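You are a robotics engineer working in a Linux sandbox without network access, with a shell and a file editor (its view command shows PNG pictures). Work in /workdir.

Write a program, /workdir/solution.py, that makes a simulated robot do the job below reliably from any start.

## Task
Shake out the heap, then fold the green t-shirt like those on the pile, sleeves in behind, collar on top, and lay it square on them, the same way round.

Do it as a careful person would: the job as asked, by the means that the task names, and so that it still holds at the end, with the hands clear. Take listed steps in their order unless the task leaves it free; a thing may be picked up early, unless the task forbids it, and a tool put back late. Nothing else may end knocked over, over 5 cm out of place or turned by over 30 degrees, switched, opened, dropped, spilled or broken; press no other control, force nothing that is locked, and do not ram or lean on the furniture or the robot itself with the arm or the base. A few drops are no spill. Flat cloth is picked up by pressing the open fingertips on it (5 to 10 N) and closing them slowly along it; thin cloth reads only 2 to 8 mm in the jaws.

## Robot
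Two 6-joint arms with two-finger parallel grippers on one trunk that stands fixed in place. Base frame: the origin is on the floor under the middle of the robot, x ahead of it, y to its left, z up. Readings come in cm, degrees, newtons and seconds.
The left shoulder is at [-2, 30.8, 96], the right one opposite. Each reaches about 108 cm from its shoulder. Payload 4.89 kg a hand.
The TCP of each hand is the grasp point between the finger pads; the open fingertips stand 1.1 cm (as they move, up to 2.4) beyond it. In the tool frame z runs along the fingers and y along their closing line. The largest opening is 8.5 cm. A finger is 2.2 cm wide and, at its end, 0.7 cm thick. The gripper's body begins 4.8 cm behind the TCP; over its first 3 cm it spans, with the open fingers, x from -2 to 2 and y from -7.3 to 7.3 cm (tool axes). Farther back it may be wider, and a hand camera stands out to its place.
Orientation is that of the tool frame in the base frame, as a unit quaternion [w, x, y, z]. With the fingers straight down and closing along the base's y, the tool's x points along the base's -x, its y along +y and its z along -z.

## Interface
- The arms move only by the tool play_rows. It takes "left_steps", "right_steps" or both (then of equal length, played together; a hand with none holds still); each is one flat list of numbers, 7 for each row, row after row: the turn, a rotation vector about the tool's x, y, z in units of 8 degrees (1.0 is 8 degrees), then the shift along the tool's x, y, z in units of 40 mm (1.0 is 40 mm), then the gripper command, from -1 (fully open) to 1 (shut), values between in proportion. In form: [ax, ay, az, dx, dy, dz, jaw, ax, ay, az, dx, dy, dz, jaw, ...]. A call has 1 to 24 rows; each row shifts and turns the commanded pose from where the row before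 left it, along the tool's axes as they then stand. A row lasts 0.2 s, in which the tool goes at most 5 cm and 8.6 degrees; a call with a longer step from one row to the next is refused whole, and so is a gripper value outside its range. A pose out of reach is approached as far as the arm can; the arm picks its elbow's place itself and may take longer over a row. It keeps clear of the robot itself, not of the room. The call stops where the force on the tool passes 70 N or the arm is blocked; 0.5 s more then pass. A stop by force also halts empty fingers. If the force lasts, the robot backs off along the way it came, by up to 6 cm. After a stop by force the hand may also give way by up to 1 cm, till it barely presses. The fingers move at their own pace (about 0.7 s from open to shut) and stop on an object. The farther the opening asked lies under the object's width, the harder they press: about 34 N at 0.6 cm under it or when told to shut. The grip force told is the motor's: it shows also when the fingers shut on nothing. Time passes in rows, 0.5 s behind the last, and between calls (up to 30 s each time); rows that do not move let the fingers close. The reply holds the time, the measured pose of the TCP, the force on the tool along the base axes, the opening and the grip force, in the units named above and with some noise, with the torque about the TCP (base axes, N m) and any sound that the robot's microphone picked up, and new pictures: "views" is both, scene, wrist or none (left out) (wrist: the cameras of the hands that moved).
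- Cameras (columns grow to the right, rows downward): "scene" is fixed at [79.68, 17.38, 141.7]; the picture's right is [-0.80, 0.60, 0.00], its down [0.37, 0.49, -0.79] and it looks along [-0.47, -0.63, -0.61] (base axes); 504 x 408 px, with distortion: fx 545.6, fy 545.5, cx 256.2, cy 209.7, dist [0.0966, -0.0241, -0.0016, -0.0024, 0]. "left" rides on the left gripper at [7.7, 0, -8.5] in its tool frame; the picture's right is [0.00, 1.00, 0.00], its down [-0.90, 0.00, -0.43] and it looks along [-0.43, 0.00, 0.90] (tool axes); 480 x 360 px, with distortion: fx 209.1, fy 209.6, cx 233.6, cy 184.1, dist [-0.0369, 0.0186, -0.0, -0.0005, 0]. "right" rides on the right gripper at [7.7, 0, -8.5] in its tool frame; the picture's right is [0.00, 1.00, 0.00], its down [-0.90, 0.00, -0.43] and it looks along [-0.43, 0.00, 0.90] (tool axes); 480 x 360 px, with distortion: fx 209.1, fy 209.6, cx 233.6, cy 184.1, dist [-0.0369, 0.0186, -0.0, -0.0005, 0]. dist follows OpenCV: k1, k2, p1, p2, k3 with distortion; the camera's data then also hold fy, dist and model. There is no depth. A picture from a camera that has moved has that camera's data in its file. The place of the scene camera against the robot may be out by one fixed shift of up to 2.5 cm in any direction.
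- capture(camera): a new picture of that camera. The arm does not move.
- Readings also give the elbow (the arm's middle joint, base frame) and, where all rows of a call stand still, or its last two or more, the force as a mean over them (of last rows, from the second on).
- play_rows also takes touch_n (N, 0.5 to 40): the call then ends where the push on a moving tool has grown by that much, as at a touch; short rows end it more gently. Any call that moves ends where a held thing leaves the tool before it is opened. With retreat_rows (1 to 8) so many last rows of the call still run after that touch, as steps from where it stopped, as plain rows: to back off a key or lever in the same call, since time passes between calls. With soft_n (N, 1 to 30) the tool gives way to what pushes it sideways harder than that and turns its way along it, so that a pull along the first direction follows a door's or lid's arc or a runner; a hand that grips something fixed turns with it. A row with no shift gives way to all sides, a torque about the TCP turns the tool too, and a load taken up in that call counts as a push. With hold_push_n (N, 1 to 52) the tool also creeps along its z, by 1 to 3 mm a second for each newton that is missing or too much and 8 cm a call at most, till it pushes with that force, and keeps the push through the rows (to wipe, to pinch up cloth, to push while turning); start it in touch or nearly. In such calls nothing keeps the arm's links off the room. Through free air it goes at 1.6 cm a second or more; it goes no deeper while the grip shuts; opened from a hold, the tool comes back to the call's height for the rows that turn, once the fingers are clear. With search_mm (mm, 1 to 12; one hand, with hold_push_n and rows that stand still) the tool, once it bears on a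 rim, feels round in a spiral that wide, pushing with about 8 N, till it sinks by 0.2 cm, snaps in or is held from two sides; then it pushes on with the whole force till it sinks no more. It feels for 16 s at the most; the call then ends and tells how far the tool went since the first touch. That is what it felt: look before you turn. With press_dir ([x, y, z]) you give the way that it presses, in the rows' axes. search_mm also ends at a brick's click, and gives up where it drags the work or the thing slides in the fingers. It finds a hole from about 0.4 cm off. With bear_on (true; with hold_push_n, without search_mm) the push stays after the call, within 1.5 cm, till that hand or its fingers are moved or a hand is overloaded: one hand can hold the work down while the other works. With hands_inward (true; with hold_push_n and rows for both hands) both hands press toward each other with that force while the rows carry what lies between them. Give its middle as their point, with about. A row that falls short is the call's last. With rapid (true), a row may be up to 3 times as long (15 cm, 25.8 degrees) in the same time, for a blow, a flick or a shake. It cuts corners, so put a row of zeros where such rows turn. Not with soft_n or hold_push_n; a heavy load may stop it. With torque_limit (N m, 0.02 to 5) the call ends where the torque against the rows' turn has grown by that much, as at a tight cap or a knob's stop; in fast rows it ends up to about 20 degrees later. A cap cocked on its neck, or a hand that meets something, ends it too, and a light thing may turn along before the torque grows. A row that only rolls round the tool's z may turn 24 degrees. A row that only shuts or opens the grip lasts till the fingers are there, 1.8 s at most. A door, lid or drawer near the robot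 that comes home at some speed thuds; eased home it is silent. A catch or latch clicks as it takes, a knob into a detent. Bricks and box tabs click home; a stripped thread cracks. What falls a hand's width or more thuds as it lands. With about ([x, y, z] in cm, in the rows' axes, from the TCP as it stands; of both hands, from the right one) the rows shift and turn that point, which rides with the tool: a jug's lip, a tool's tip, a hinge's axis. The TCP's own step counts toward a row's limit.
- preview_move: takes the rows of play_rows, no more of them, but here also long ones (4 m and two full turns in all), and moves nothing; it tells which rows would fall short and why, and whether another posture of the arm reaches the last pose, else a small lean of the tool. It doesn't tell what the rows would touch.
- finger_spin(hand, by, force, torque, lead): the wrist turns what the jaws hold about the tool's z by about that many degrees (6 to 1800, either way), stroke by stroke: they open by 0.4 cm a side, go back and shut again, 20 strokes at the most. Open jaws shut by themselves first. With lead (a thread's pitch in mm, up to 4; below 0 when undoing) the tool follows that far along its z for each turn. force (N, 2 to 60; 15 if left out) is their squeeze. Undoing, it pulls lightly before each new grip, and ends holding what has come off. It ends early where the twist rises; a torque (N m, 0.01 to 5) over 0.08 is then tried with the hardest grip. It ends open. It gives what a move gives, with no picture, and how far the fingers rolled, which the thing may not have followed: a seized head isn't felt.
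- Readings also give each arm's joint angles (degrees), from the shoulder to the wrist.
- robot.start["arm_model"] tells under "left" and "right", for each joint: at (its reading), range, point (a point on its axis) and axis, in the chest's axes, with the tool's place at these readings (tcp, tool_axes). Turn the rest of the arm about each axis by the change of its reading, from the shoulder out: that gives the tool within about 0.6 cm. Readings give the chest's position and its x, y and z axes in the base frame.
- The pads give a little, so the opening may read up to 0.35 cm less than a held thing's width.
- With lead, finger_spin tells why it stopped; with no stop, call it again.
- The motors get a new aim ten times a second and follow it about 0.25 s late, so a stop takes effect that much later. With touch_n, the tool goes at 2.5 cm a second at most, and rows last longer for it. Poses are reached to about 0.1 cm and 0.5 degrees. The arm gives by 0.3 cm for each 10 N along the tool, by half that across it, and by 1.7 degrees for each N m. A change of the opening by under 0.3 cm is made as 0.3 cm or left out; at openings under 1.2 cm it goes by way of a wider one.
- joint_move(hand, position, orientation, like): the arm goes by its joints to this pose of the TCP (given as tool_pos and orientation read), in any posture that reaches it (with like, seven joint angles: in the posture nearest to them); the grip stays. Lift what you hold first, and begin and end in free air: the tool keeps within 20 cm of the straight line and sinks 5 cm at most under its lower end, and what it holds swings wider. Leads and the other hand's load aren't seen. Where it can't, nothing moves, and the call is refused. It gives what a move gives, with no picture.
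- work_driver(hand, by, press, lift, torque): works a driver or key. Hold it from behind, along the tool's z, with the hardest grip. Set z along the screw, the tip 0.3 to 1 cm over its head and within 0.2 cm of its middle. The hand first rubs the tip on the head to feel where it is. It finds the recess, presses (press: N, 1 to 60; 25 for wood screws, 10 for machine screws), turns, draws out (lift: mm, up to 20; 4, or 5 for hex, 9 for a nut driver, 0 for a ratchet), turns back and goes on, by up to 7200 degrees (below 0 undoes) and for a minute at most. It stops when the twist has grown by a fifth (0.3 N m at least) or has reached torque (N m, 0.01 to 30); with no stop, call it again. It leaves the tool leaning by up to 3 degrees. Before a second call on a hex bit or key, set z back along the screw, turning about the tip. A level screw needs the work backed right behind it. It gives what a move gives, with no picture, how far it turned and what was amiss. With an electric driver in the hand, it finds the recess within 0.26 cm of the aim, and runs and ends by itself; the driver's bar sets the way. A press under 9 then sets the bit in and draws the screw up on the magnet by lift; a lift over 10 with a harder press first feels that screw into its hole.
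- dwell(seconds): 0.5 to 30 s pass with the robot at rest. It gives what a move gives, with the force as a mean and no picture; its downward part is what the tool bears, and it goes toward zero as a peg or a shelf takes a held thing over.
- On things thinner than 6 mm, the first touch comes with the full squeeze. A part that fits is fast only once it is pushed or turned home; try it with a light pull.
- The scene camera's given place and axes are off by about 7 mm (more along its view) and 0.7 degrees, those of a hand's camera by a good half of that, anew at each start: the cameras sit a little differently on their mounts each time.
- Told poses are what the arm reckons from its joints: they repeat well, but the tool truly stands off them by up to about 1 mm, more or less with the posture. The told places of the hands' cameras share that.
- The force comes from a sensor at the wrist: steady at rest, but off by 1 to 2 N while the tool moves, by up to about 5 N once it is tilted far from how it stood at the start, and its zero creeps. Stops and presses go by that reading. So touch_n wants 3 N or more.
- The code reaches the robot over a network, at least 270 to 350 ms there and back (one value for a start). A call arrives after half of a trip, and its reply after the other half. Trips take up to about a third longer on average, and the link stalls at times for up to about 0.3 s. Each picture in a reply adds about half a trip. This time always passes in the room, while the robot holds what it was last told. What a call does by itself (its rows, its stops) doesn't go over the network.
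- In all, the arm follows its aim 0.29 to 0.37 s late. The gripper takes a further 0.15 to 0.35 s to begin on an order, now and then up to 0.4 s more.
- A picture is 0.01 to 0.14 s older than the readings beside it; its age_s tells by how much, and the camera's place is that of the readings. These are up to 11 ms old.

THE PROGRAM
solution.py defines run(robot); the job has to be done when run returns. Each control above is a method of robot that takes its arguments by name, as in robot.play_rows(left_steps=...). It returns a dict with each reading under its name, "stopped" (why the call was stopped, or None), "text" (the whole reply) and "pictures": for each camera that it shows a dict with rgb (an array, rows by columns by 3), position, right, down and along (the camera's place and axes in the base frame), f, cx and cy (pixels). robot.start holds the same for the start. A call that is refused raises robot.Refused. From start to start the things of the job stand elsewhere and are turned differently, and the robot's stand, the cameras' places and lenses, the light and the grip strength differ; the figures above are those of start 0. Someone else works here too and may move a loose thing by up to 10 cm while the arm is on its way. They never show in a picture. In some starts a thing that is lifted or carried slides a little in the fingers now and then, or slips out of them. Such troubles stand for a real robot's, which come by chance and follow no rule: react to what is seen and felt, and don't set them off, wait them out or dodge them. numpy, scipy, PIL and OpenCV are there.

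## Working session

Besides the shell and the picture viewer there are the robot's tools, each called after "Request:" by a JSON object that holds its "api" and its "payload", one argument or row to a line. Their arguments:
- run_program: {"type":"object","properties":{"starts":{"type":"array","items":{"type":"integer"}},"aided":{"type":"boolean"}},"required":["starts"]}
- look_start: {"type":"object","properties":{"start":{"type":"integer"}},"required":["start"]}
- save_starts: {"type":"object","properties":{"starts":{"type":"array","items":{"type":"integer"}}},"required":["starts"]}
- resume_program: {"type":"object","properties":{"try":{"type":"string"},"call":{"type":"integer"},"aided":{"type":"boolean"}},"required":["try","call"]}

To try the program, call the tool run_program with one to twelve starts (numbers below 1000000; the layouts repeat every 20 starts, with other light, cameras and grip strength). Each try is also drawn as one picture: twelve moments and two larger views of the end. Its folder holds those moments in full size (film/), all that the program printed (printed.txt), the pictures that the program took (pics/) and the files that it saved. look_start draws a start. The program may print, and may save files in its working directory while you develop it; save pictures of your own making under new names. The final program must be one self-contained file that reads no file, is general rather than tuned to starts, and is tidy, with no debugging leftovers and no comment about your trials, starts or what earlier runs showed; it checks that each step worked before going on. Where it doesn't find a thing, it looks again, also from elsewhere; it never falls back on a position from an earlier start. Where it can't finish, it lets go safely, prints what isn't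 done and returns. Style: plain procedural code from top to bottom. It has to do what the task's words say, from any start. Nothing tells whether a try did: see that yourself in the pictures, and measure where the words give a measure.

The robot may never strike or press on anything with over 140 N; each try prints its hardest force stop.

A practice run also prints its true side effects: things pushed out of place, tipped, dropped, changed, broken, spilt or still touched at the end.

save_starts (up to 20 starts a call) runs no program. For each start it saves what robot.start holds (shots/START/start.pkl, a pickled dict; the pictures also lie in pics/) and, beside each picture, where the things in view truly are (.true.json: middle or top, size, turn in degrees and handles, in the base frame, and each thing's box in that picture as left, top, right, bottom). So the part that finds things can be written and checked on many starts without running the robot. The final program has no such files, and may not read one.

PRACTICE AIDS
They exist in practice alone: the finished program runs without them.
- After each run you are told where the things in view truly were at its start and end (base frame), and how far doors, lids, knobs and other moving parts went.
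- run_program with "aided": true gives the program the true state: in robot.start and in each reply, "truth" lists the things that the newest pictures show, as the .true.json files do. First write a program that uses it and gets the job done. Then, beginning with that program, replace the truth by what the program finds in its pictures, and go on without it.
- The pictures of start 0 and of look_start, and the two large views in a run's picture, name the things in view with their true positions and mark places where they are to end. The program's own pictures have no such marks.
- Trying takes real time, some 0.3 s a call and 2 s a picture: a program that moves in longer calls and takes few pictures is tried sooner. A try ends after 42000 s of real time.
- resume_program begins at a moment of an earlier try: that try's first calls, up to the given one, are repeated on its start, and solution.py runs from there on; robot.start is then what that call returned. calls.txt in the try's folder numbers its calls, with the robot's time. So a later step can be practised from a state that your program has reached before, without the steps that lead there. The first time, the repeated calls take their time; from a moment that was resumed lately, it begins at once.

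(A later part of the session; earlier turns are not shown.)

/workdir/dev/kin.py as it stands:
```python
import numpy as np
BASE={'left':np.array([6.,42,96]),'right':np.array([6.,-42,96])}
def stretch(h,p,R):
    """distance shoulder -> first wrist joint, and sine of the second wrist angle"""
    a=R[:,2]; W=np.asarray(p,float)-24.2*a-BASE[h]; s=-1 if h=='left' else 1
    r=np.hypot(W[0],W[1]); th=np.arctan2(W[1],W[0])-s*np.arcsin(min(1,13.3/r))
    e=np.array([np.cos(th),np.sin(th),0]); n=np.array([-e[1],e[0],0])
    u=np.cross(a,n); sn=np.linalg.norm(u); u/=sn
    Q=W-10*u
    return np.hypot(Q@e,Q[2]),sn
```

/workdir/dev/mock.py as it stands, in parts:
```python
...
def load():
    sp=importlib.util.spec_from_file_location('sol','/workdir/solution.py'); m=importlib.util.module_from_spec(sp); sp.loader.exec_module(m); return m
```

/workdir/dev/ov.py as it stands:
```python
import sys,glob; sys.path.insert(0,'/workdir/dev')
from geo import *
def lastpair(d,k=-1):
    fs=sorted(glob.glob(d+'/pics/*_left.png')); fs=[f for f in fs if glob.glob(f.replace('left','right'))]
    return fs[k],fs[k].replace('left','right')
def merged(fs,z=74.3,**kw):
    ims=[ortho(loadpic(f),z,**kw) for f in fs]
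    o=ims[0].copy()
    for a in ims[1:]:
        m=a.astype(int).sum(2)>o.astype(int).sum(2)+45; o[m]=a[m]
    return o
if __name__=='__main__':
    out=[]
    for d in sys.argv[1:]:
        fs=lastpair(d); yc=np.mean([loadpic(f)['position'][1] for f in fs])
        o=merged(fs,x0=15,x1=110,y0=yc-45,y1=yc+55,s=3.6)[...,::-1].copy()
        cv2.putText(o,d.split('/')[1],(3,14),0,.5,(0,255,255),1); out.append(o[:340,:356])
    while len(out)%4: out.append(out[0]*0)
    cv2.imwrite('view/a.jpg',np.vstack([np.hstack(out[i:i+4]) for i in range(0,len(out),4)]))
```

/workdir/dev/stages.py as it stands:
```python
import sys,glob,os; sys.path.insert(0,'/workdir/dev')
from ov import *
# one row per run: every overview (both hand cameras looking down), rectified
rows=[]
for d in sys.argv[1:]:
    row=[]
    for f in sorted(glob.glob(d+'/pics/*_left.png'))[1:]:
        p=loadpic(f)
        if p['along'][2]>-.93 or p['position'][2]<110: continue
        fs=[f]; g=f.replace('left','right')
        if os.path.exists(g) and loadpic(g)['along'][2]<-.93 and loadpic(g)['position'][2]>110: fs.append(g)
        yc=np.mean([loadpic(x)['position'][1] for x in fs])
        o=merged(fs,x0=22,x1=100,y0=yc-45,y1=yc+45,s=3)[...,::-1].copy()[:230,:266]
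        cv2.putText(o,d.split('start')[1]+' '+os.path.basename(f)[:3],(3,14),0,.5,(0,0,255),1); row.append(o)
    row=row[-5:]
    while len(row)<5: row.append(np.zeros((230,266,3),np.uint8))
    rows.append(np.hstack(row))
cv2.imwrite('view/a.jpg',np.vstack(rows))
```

View /workdir/start0/pics/000_scene.png

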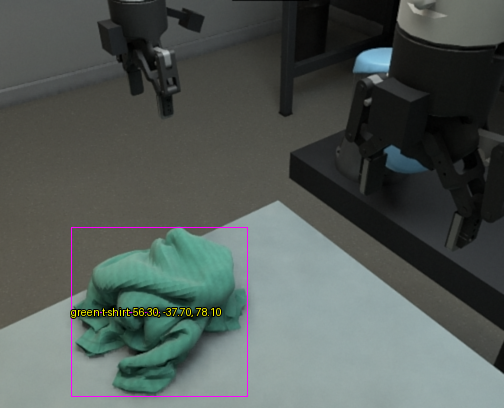

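```bash
cd /workdir && cat runs/007_start7/log.txt | cut -c1-260 | head -40; python3 dev/stages.py runs/007_start14 runs/007_start18 runs/007_start19 runs/007_start11; cat start0/pics/000_scene.true.json 2>/dev/null | head -50; cat shots/0/pics/*scene.true.json | head -100
```

```text
   T own [[74.7, 8.5, 74.3], [60.4, 4.0, 74.2], [69.7, 18.5, 74.2], [71.1, 1.3, 74.1]] neck [48.4, 7.2, 74.8] open 0.13 top 86.1 real 83558
pinched t 14.1 | l [68.73, 17.09, 76.54] F[-1.7, 0.4, 8.9] gap 0.59 g 3.1 | r [44.95, -35.01, 110.0] F[0.2, 0.1, -0.2] gap 8.52 g 0.1
  stopped: stopped in row 21 (left hand): the held thing left the tool; the commanded pose is now the measured one
  short left 16.1 [ 60.98  12.27 154.97] [ 62.   12.5 171. ]
  short right 10.8 [ 43.15 -17.7  108.79] [ 41.93409426  -7.02842612 108.        ]
high t 19.1 | l [60.98, 12.27, 154.97] F[2.6, 2.0, -0.6] gap 0.0 g 17.0 | r [43.15, -17.7, 108.79] F[0.9, 0.3, 0.9] gap 8.52 g 0.0
   T own [[72.1, 7.5, 74.2], [55.7, 16.6, 74.2], [70.1, 11.9, 80.3], [49.1, 9.3, 74.1]] neck [63.4, 21.4, 75.2] open 0.13 top 87.6 real 83848
   T own [[72.1, 7.5, 74.2], [55.7, 16.6, 74.2], [70.1, 11.9, 80.3], [49.1, 9.3, 74.1]] neck [63.4, 21.4, 75.2] open 0.13 top 87.6 real 83855
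  stopped: stopped in row 5 (right hand): the force on the tool passed its limit at 104 N (the readings are from after the stop); the commanded pose is now the measured one
  short right 3.1 [70.72  6.15 77.42] [72.41637756  7.80790316 75.46526422]
air grasp t 31.0 | l [60.92, 12.28, 154.93] F[2.3, 1.7, -0.5] gap 0.0 g 16.9 | r [70.7, 6.12, 77.43] F[1.7, 0.3, 1.6] gap 0.0 g 15.9
d 78.35715666102236
spread t 35.3 | l [51.99, 46.58, 131.95] F[2.5, 0.1, 1.2] gap 0.0 g 17.4 | r [51.69, -29.78, 131.85] F[0.3, 0.9, 1.5] gap 0.0 g 15.2
laid t 42.7 | l [81.74, 46.56, 83.97] F[-0.3, -0.2, 0.6] gap 0.0 g 17.1 | r [81.68, -29.67, 84.05] F[-0.1, 0.1, 0.3] gap 0.0 g 15.5
   T own [[72.9, 8.7, 74.3], [55.9, 16.9, 74.2], [71.8, 16.0, 77.1], [49.1, 9.3, 74.1]] neck [63.2, 22.1, 75.2] open 0.14 top 86.9 real 83953
y0,y1 -72.42574912658779 -90
pinched t 55.4 | l [38.9, 0.33, 76.4] F[-1.7, 3.3, 7.0] gap 0.0 g 16.2 | r [81.67, -29.66, 84.02] F[0.1, 0.1, -0.1] gap 0.0 g 15.3
room 64.9190468000298 neck y 62.5
side hold t 60.3 | l [51.02, 30.76, 149.82] F[0.4, 0.3, -0.1] gap 0.0 g 16.0 | r [51.02, -18.42, 138.11] F[0.2, 0.0, 0.4] gap 0.0 g 15.0
   T own [[72.9, 8.7, 74.3], [55.9, 16.9, 74.2], [71.8, 16.0, 77.1], [49.1, 9.3, 74.1]] neck [63.2, 22.1, 75.2] open 0.14 top 86.9 real 83965
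laid far t 72.7 | l [88.61, 30.55, 91.19] F[-0.1, 0.2, 0.0] gap 0.0 g 16.4 | r [85.46, -18.45, 81.21] F[0.1, 0.0, 0.0] gap 0.0 g 15.4
   T own [[72.9, 8.7, 74.3], [55.9, 16.9, 74.2], [71.8, 16.0, 77.1], [49.1, 9.3, 74.1]] neck [63.2, 22.1, 75.2] open 0.14 top 86.9 real 83973
look far fold t 83.7 | l [61.05, 34.52, 119.99] F[-0.6, 0.3, -0.5] gap 8.52 g 0.1 | r [60.98, -5.64, 120.08] F[0.5, -0.4, -0.4] gap 8.52 g 0.0
   T own [[72.9, 8.7, 74.3], [55.9, 16.9, 74.2], [71.8, 16.0, 77.1], [49.1, 9.3, 74.1]] neck [63.2, 22.1, 75.2] open 0.14 top 86.9 real 83981
frame [79.5380904  46.86713069] 24.287101520990177 local [[-32.1, -21.7], [-17.6, -33.9], [-25.0, -19.7], [-21.7, -43.2]] [-15.9 -25.1]
  stopped: stopped in row 7 (left hand): the held thing left the tool; the commanded pose is now the measured one
pinched t 97.3 | l [79.01, 8.08, 76.41] F[0.5, -0.2, 1.9] gap 0.0 g 16.8 | r [30.82, 0.08, 76.34] F[0.3, -0.1, -0.2] gap 0.0 g 16.7
look near fold t 112.0 | l [66.13, 34.46, 120.03] F[-0.1, 0.1, -0.1] gap 8.52 g 0.1 | r [62.45, -7.65, 120.22] F[-0.1, -0.3, 0.1] gap 8.48 g 0.0
   T own [[72.9, 8.7, 74.3], [55.9, 16.9, 74.2], [71.8, 16.0, 77.1], [49.1, 9.3, 74.1]] neck [63.2, 22.1, 75.2] open 0.14 top 86.9 real 84001
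 local [[-32.1, -21.7], [-17.6, -33.9], [-25.0, -19.7], [-21.7, -43.2]] [-15.9 -25.1]
  short left 3.1 [21.16 20.72 80.4 ] [21.20235318 20.54334367 77.3       ]
pinched t 119.5 | l [21.01, 20.94, 79.76] F[0.2, -1.1, 1.6] gap 0.0 g 15.8 | r [62.42, -7.64, 120.2] F[0.7, -0.4, -0.4] gap 8.48 g 0.1
look cross fold t 132.3 | l [65.98, 44.43, 120.04] F[-1.1, -0.1, -0.1] gap 8.48 g 0.0 | r [58.84, -1.02, 120.02] F[0.1, -0.3, -0.5] gap 8.48 g 0.0
   T own [[72.9, 8.7, 74.3], [55.9, 16.9, 74.2], [71.8, 16.0, 77.1], [49.1, 9.3, 74.1]] neck [63.2, 22.1, 75.2] open 0.14 top 86.9 real 84015
 local [[-32.1, -21.7], [-17.6, -33.9], [-25.0, -19.7], [-21.7, -43.2]] [-15.9 -25.1]
pinched t 142.1 | l [49.05, 33.14, 76.41] F[-1.3, 0.1, 6.4] gap 0.0 g 16.7 | r [44.85, -39.96, 114.91] F[0.0, -0.1, 0.3] gap 8.48 g 0.0
   T own [[72.9, 8.7, 74.3], [55.9, 16.9, 74.2], [71.8, 16.0, 77.1], [49.1, 9.3, 74.1]] neck [63.2, 22.1, 75.2] open 0.14 top 86.9 real 84029
placed t 157.8 | l [34.35, 64.63, 83.06] F[0.2, -0.1, 0.4] gap 0.0 g 16.7 | r [44.86, -39.96, 114.91] F[-0.6, -0.4, -0.2] gap 8.48 g 0.0
   T own [[72.9, 8.7, 74.3], [55.9, 16.9, 74.2], [71.8, 16.0, 77.1], [49.1, 9.3, 74.1]] neck [63.2, 22.1, 75.2] open 0.14 top 86.9 real 84037
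{"time_s": 0.0, "things": [{"name": "green t-shirt", "centre": [56.3, -37.7, 78.1], "corners": [[44.7, -31.7, 74.5], [47.4, -44.1, 79.4], [67.4, -46.2, 75.5], [64.2, -25.7, 74.2]], "top_z": 86.2, "own_corners": [[69.4, -39.4, 74.3], [54.5, -39.9, 74.2], [67.2, -28.4, 74.2], [64.0, -45.4, 74.1]], "lies_open": 0.13, "neck": [43.7, -33.6, 74.7], "box": [71, 227, 247, 396]}]}
```

View /workdir/view/a.jpg

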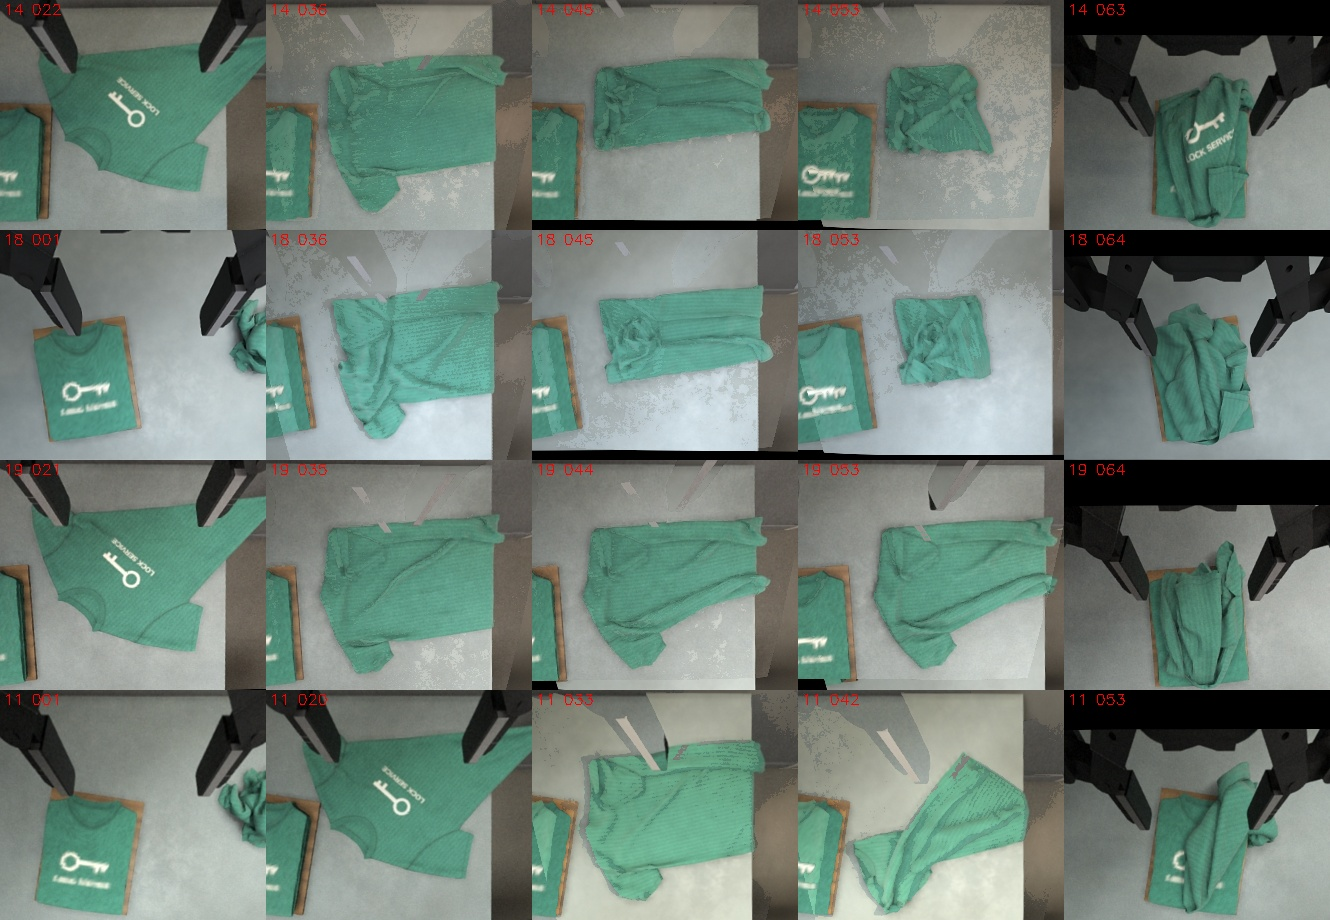

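View /workdir/runs/007_start18/film.png

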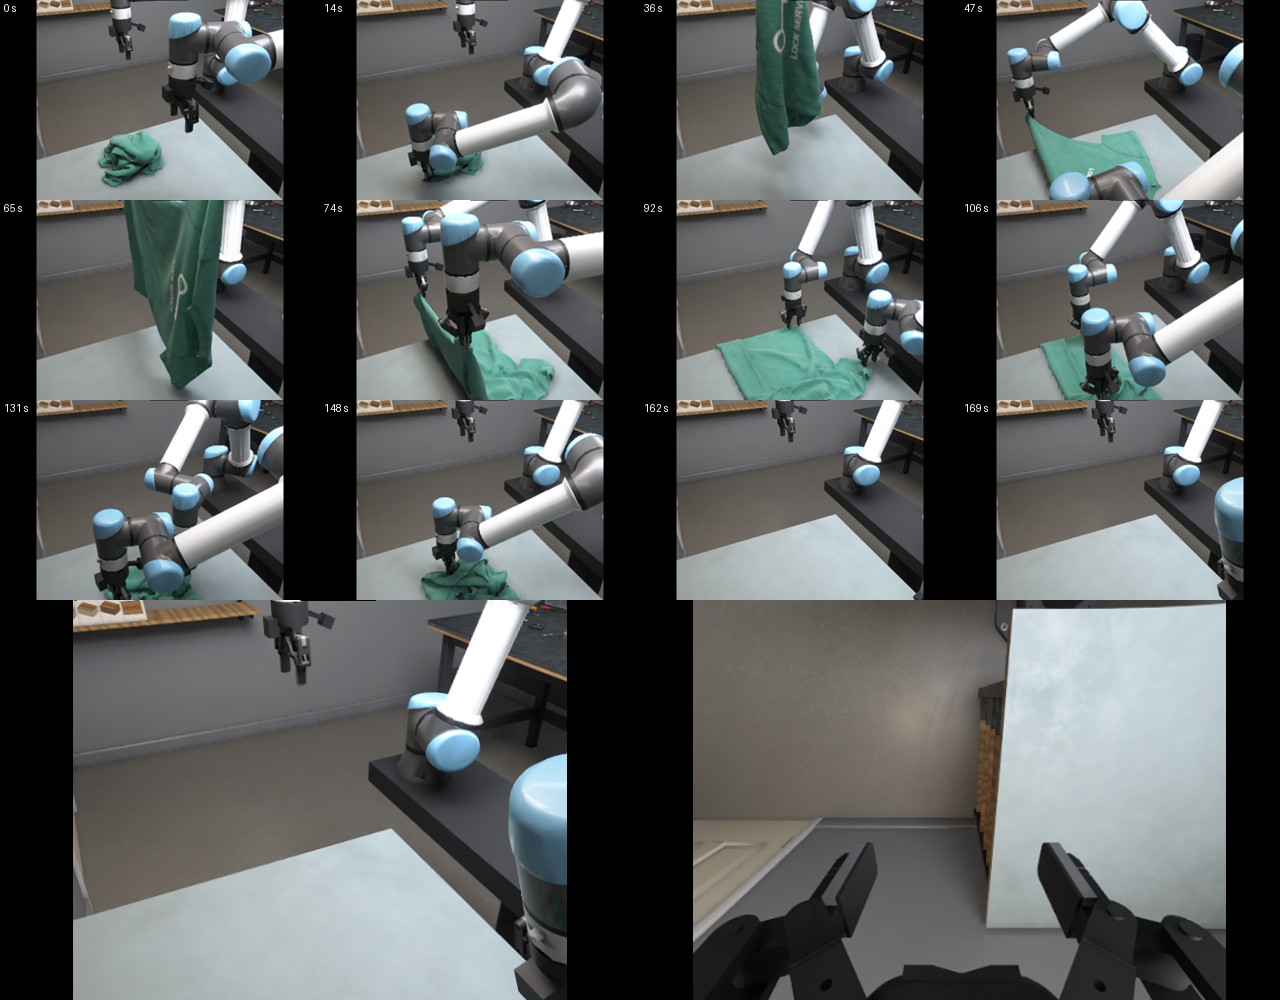

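```bash
cd /workdir && python3 -c "
import pickle,json,glob
s=pickle.load(open('shots/0/start.pkl','rb'))
print(s.keys())
print(json.dumps(s['arm_model']['right'])[:1500])
for k in range(20):
    s=pickle.load(open(f'shots/{k}/start.pkl','rb'))
    T={}
    for f in glob.glob(f'shots/{k}/pics/*.true.json'):
        for t in json.load(open(f))['things']: T[t['name']]=t
    g=T.get('green t-shirt',{})
    print(k,s['left_tool_pos'],s['right_tool_pos'],g.get('centre'),g.get('own_corners',[0,0,0])[2],[(n,t['centre'],t.get('yaw')) for n,t in T.items() if n!='green t-shirt'][-1:])
"; grep -h "open" runs/007_start14/log.txt | cut -c1-200; cat dev/mock.py dev/m5.py
```

```text
dict_keys(['stopped', 'text', 't', 'left_tool_pos', 'left_orientation', 'left_wrist_force', 'left_moment', 'left_finger_gap', 'left_grasp_force', 'left_joint angles', 'left_elbow', 'right_tool_pos', 'right_orientation', 'right_wrist_force', 'right_moment', 'right_finger_gap', 'right_grasp_force', 'right_joint angles', 'right_elbow', 'chest position', 'chest axes', 'pictures', 'arm_model'])
{"at": [-32.65, -10.04, 0.0, 116.58, 106.63, 89.97, -32.68], "range": [[-170.0, 170.0], [-95.0, 112.0], [0.0, 0.0], [2.0, 164.0], [-66.0, 273.0], [-170.0, 170.0], [-175.0, 175.0]], "point": [[6.0, -42.0, 0.0], [13.45, -30.38, 0.0], [13.45, -30.38, 0.0], [0.14, -37.41, 41.85], [31.78, -57.69, 30.69], [38.63, -46.99, 30.69], [47.07, -52.39, 20.7]], "axis": [[0.0, 0.0, 1.0], [0.5395, 0.842, 0.0], [0.0, 0.0, 0.0], [0.5395, 0.842, 0.0], [-0.5395, -0.842, 0.0], [-0.842, 0.5395, -0.0015], [0.0015, -0.0004, -1.0]], "slides": [false, false, false, false, false, false, false], "tcp": [47.09, -52.4, 6.5], "tool_axes": [[-1.0, -0.0006, -0.0015], [-0.0006, 1.0, -0.0004], [0.0015, -0.0004, -1.0]]}
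0 [47.27, -3.95, 112.2] [47.11, -52.38, 102.49] [56.3, -37.7, 78.1] [67.2, -28.4, 74.2] []
1 [56.09, 22.9, 103.26] [60.35, -31.12, 105.81] [77.7, -8.1, 78.1] [86.3, 3.3, 74.2] [('folded green t-shirt', [63.9, 58.4, 77.8], -75.0)]
2 [55.39, 24.38, 101.97] [56.81, -28.5, 105.9] [74.8, -9.2, 78.1] [84.3, 1.4, 74.1] [('shirt board', [63.5, 55.9, 74.4], -104.0)]
3 [50.86, 44.29, 103.67] [55.53, -6.98, 109.99] [56.8, 19.2, 78.1] [69.8, 25.0, 74.1] [('folded green t-shirt', [49.7, 80.0, 77.8], -77.0)]
4 [67.92, 23.51, 104.86] [62.29, -33.08, 111.39] [71.1, -4.3, 78.1] [80.4, 6.6, 74.2] [('shirt board', [56.7, 52.9, 74.4], -95.0)]
5 [55.55, -7.31, 105.72] [46.14, -50.08, 103.7] [55.5, -36.8, 78.1] [64.9, -26.0, 74.2] [('folded green t-shirt', [50.2, 25.2, 75.9], -99.0)]
6 [51.41, 22.35, 107.67] [66.3, -33.89, 108.53] [61.1, 2.9, 78.1] [72.3, 11.7, 74.1] []
7 [58.14, 21.48, 105.47] [51.72, -21.58, 110.83] [61.6, 6.7, 78.1] [69.7, 18.5, 74.2] []
8 [57.68, 31.08, 102.69] [62.43, -14.86, 101.37] [71.4, 9.3, 78.1] [82.3, 18.6, 74.1] [('shirt board', [56.0, 66.0, 74.4], -97.0)]
9 [55.54, 7.59, 108.56] [56.47, -41.29, 102.95] [51.3, -4.8, 78.1] [63.7, 2.3, 74.1] []
10 [56.09, 36.41, 102.29] [54.58, -12.66, 102.82] [63.0, 11.0, 78.1] [75.4, 18.1, 74.1] [('shirt board', [55.0, 65.0, 74.4], -108.0)]
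11 [60.2, 35.87, 106.19] [67.19, -19.85, 104.54] [60.8, 13.3, 78.1] [67.2, 26.1, 74.2] []
12 [56.03, 1.93, 104.18] [51.62, -36.57, 103.86] [62.9, -19.6, 78.1] [73.0, -9.4, 74.1] []
13 [61.12, 14.52, 105.93] [55.09, -45.76, 101.49] [78.5, -20.5, 78.1] [90.8, -13.1, 74.2] [('shirt board', [68.3, 44.9, 74.4], -76.0)]
14 [54.85, 11.37, 107.03] [52.82, -40.0, 106.89] [59.5, -4.2, 78.1] [71.0, 4.3, 74.1] []
15 [50.78, 23.84, 111.71] [57.81, -20.85, 107.2] [63.3, 7.2, 78.1] [74.5, 16.0, 74.2] []
16 [51.86, 21.23, 104.29] [65.4, -29.65, 105.85] [71.1, -1.0, 78.1] [78.6, 11.2, 74.1] []
17 [55.97, 53.87, 102.89] [47.01, 5.92, 111.24] [76.6, 36.8, 78.1] [89.6, 42.6, 74.2] []
18 [55.02, 10.78, 106.69] [55.6, -38.63, 109.69] [64.5, -12.3, 78.1] [77.4, -6.1, 74.2] []
19 [67.66, 24.91, 102.13] [55.03, -28.83, 107.11] [58.2, -0.6, 78.1] [65.3, 11.8, 74.2] []
   T own [[72.5, -6.7, 74.3], [57.5, -6.3, 74.2], [71.0, 4.3, 74.1], [66.7, -12.4, 74.1]] neck [47.2, 0.7, 74.8] open 0.13 top 86.2 real 83559
   T own [[57.4, -0.5, 94.3], [69.0, 5.9, 116.8], [64.0, 3.8, 171.6], [67.1, 9.5, 101.0]] neck [64.0, -4.2, 134.3] open 0.06 top 172.4 real 83849
   T own [[57.5, -0.6, 94.3], [69.0, 5.9, 116.8], [64.0, 3.8, 171.6], [67.1, 9.6, 101.0]] neck [64.0, -4.1, 134.2] open 0.06 top 172.3 real 83872
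   T own [[81.7, -39.2, 83.2], [57.1, -7.5, 74.1], [83.8, 37.0, 74.3], [36.9, -12.8, 74.2]] neck [50.1, 22.0, 74.2] open 0.68 top 86.3 real 84139
   T own [[51.3, -29.4, 137.2], [45.8, -31.8, 97.7], [50.5, 16.9, 76.7], [53.0, 23.2, 147.7]] neck [54.5, 27.8, 109.5] open 0.12 top 149.4 real 84372
   T own [[85.5, -29.4, 80.4], [50.1, -25.6, 66.1], [32.2, 16.4, 74.1], [89.3, 23.7, 89.3]] neck [59.3, 27.6, 74.2] open 0.75 top 91.0 real 84461
   T own [[72.6, -27.5, 72.2], [49.4, -25.2, 66.1], [32.2, 16.5, 74.1], [62.4, 23.2, 76.7]] neck [58.9, 27.5, 74.2] open 0.64 top 78.6 real 84541
   T own [[71.2, -27.3, 72.0], [56.7, -24.5, 76.0], [67.0, 21.2, 77.0], [61.9, 23.5, 76.2]] neck [58.6, 27.5, 74.2] open 0.43 top 79.8 real 84776
   T own [[48.5, -4.1, 75.0], [49.3, 22.6, 77.8], [66.9, 20.6, 77.1], [61.8, 23.4, 75.9]] neck [58.7, 27.7, 74.2] open 0.26 top 81.0 real 85037
   T own [[74.3, 44.6, 102.5], [60.9, 47.5, 79.0], [66.6, 37.6, 74.6], [64.7, 52.0, 83.8]] neck [70.0, 44.8, 74.2] open 0.11 top 120.8 real 85201
   T own [[44.5, 41.8, 82.0], [55.9, 47.3, 81.0], [66.5, 37.6, 74.5], [57.6, 51.5, 79.6]] neck [68.4, 46.2, 74.2] open 0.26 top 85.0 real 85293
import sys,pickle,numpy as np,json,os,importlib.util
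from scipy.spatial.transform import Rotation as Rot
sys.path.insert(0,'/workdir/dev')
from kin import stretch,BASE
class Refused(Exception): pass
class Mock:
    Refused=Refused
    def __init__(s,k,truthf=None):
        s.start=pickle.load(open(f'/workdir/shots/{k}/start.pkl','rb')); s.r=dict(s.start); s.t=0; s.n=0; s.truthf=truthf; s.k=k
        s.P={}
        for h in BASE:
            w,x,y,z=s.r[h+'_orientation']; s.P[h]=[np.array(s.r[h+'_tool_pos']),Rot.from_quat([x,y,z,w]).as_matrix()]
        if truthf: s.start['truth']=truthf(s)
        s.j6={h:0 for h in BASE}
    def reply(s):
        r=dict(s.r); s.n+=1; s.t+=.9; r['t']=round(s.t,1)
        for h in BASE:
            r[h+'_tool_pos']=np.round(s.P[h][0],2).tolist(); x,y,z,w=Rot.from_matrix(s.P[h][1]).as_quat(); r[h+'_orientation']=[w,x,y,z]
        if s.truthf: r['truth']=s.truthf(s)
        return r
    def play_rows(s,left_steps=None,right_steps=None,rapid=False,**kw):
        warn={}
        st={h:np.reshape(v,(-1,7)) for h,v in (('left',left_steps),('right',right_steps)) if v is not None}
        n={len(v) for v in st.values()}; assert len(n)==1; n=n.pop(); assert 1<=n<=24
        for i in range(n):
            for h,rows in st.items():
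                row=rows[i]; m=3 if rapid else 1
                assert np.linalg.norm(row[3:6])*4<=5*m and np.linalg.norm(row[:3])*8<=8.6*m and abs(row[6])<=1,row
                p,R=s.P[h]; p=p+R@row[3:6]*4; R=R@Rot.from_rotvec(row[:3]*8,degrees=True).as_matrix(); s.P[h]=[p,R]
                d,sn=stretch(h,p,R); W=p-24.2*R[:,2]-BASE[h]; r=np.hypot(*W[:2])
                if d>81.3: warn[h+' far']=(round(d,1),np.round(p))
                if d<24 or r<17: warn[h+' near']=(round(d,1),round(r),np.round(p))
                if sn<.35: warn[h+' sing']=(round(sn,2),np.round(p))
                th=np.arctan2(W[1],W[0])-(-1 if h=='left' else 1)*np.arcsin(min(1,13.3/r)); nn=np.array([-np.sin(th),np.cos(th),0]); u=np.cross(R[:,2],nn)
                j=np.degrees(np.arctan2(-u@R[:,1],-u@R[:,0])); 
                if abs(j)>170 or abs(j-s.j6[h])>180: warn[h+' j6']=(round(j),np.round(p))
                s.j6[h]=j
            dd=np.linalg.norm(s.P['left'][0]-s.P['right'][0])
            if dd<18: warn['close']=round(dd)
        s.t+=.2*n
        if warn: print('  start',s.k,'c',s.n+1,'line',[f.lineno for f in __import__('traceback').extract_stack() if f.name=='run'],str(warn).replace("np.float64","").replace("array",""))
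        return s.reply()
    def dwell(s,seconds): s.t+=seconds; return s.reply()
    def capture(s,camera): return {'pictures':s.start['pictures'],**({'truth':s.truthf(s)} if s.truthf else {})}
def load():
    sp=importlib.util.spec_from_file_location('sol','/workdir/solution.py'); m=importlib.util.module_from_spec(sp); sp.loader.exec_module(m); return m
from mock import *
os.makedirs('/tmp/m',exist_ok=True); os.chdir('/tmp/m')
for k in (6,7,9,14,19,18,15,11,16,3,12):
    m=load(); _,_,yr,xn=m.LAY[k]; xn0=xn; xn=max(xn,29)
    T0=[t for t in json.load(open(f'/workdir/shots/{k}/pics/000_left.true.json'))['things'] if 'neck' in t][0]
    def tf(s):
        T=dict(T0)
        if s.n>=4: p=s.P['left'][0]; T['own_corners']=[p-[0,8,77]]*4
        if s.n>=12: T['own_corners']=[[xn+53,yr-5,74],[xn+33,yr+16,74],[xn+55,yr+63,74],[xn+12,yr+8,74]]; T['neck']=[xn+22.7,yr+44,74]
        if s.n>=21: T['own_corners']=[[xn+43,yr-2,74],[xn+15,yr-2,74],[xn+3,yr+50,74],[xn+32,yr+50,74]]; T['neck']=[xn+38,yr+63,74]
        return [T,{'name':'folded','centre':[xn0+27,yr+77,77.8],'yaw':-80}]
    r=Mock(k,tf); m.run(r); print(k,'t',round(r.t),r.n)
```

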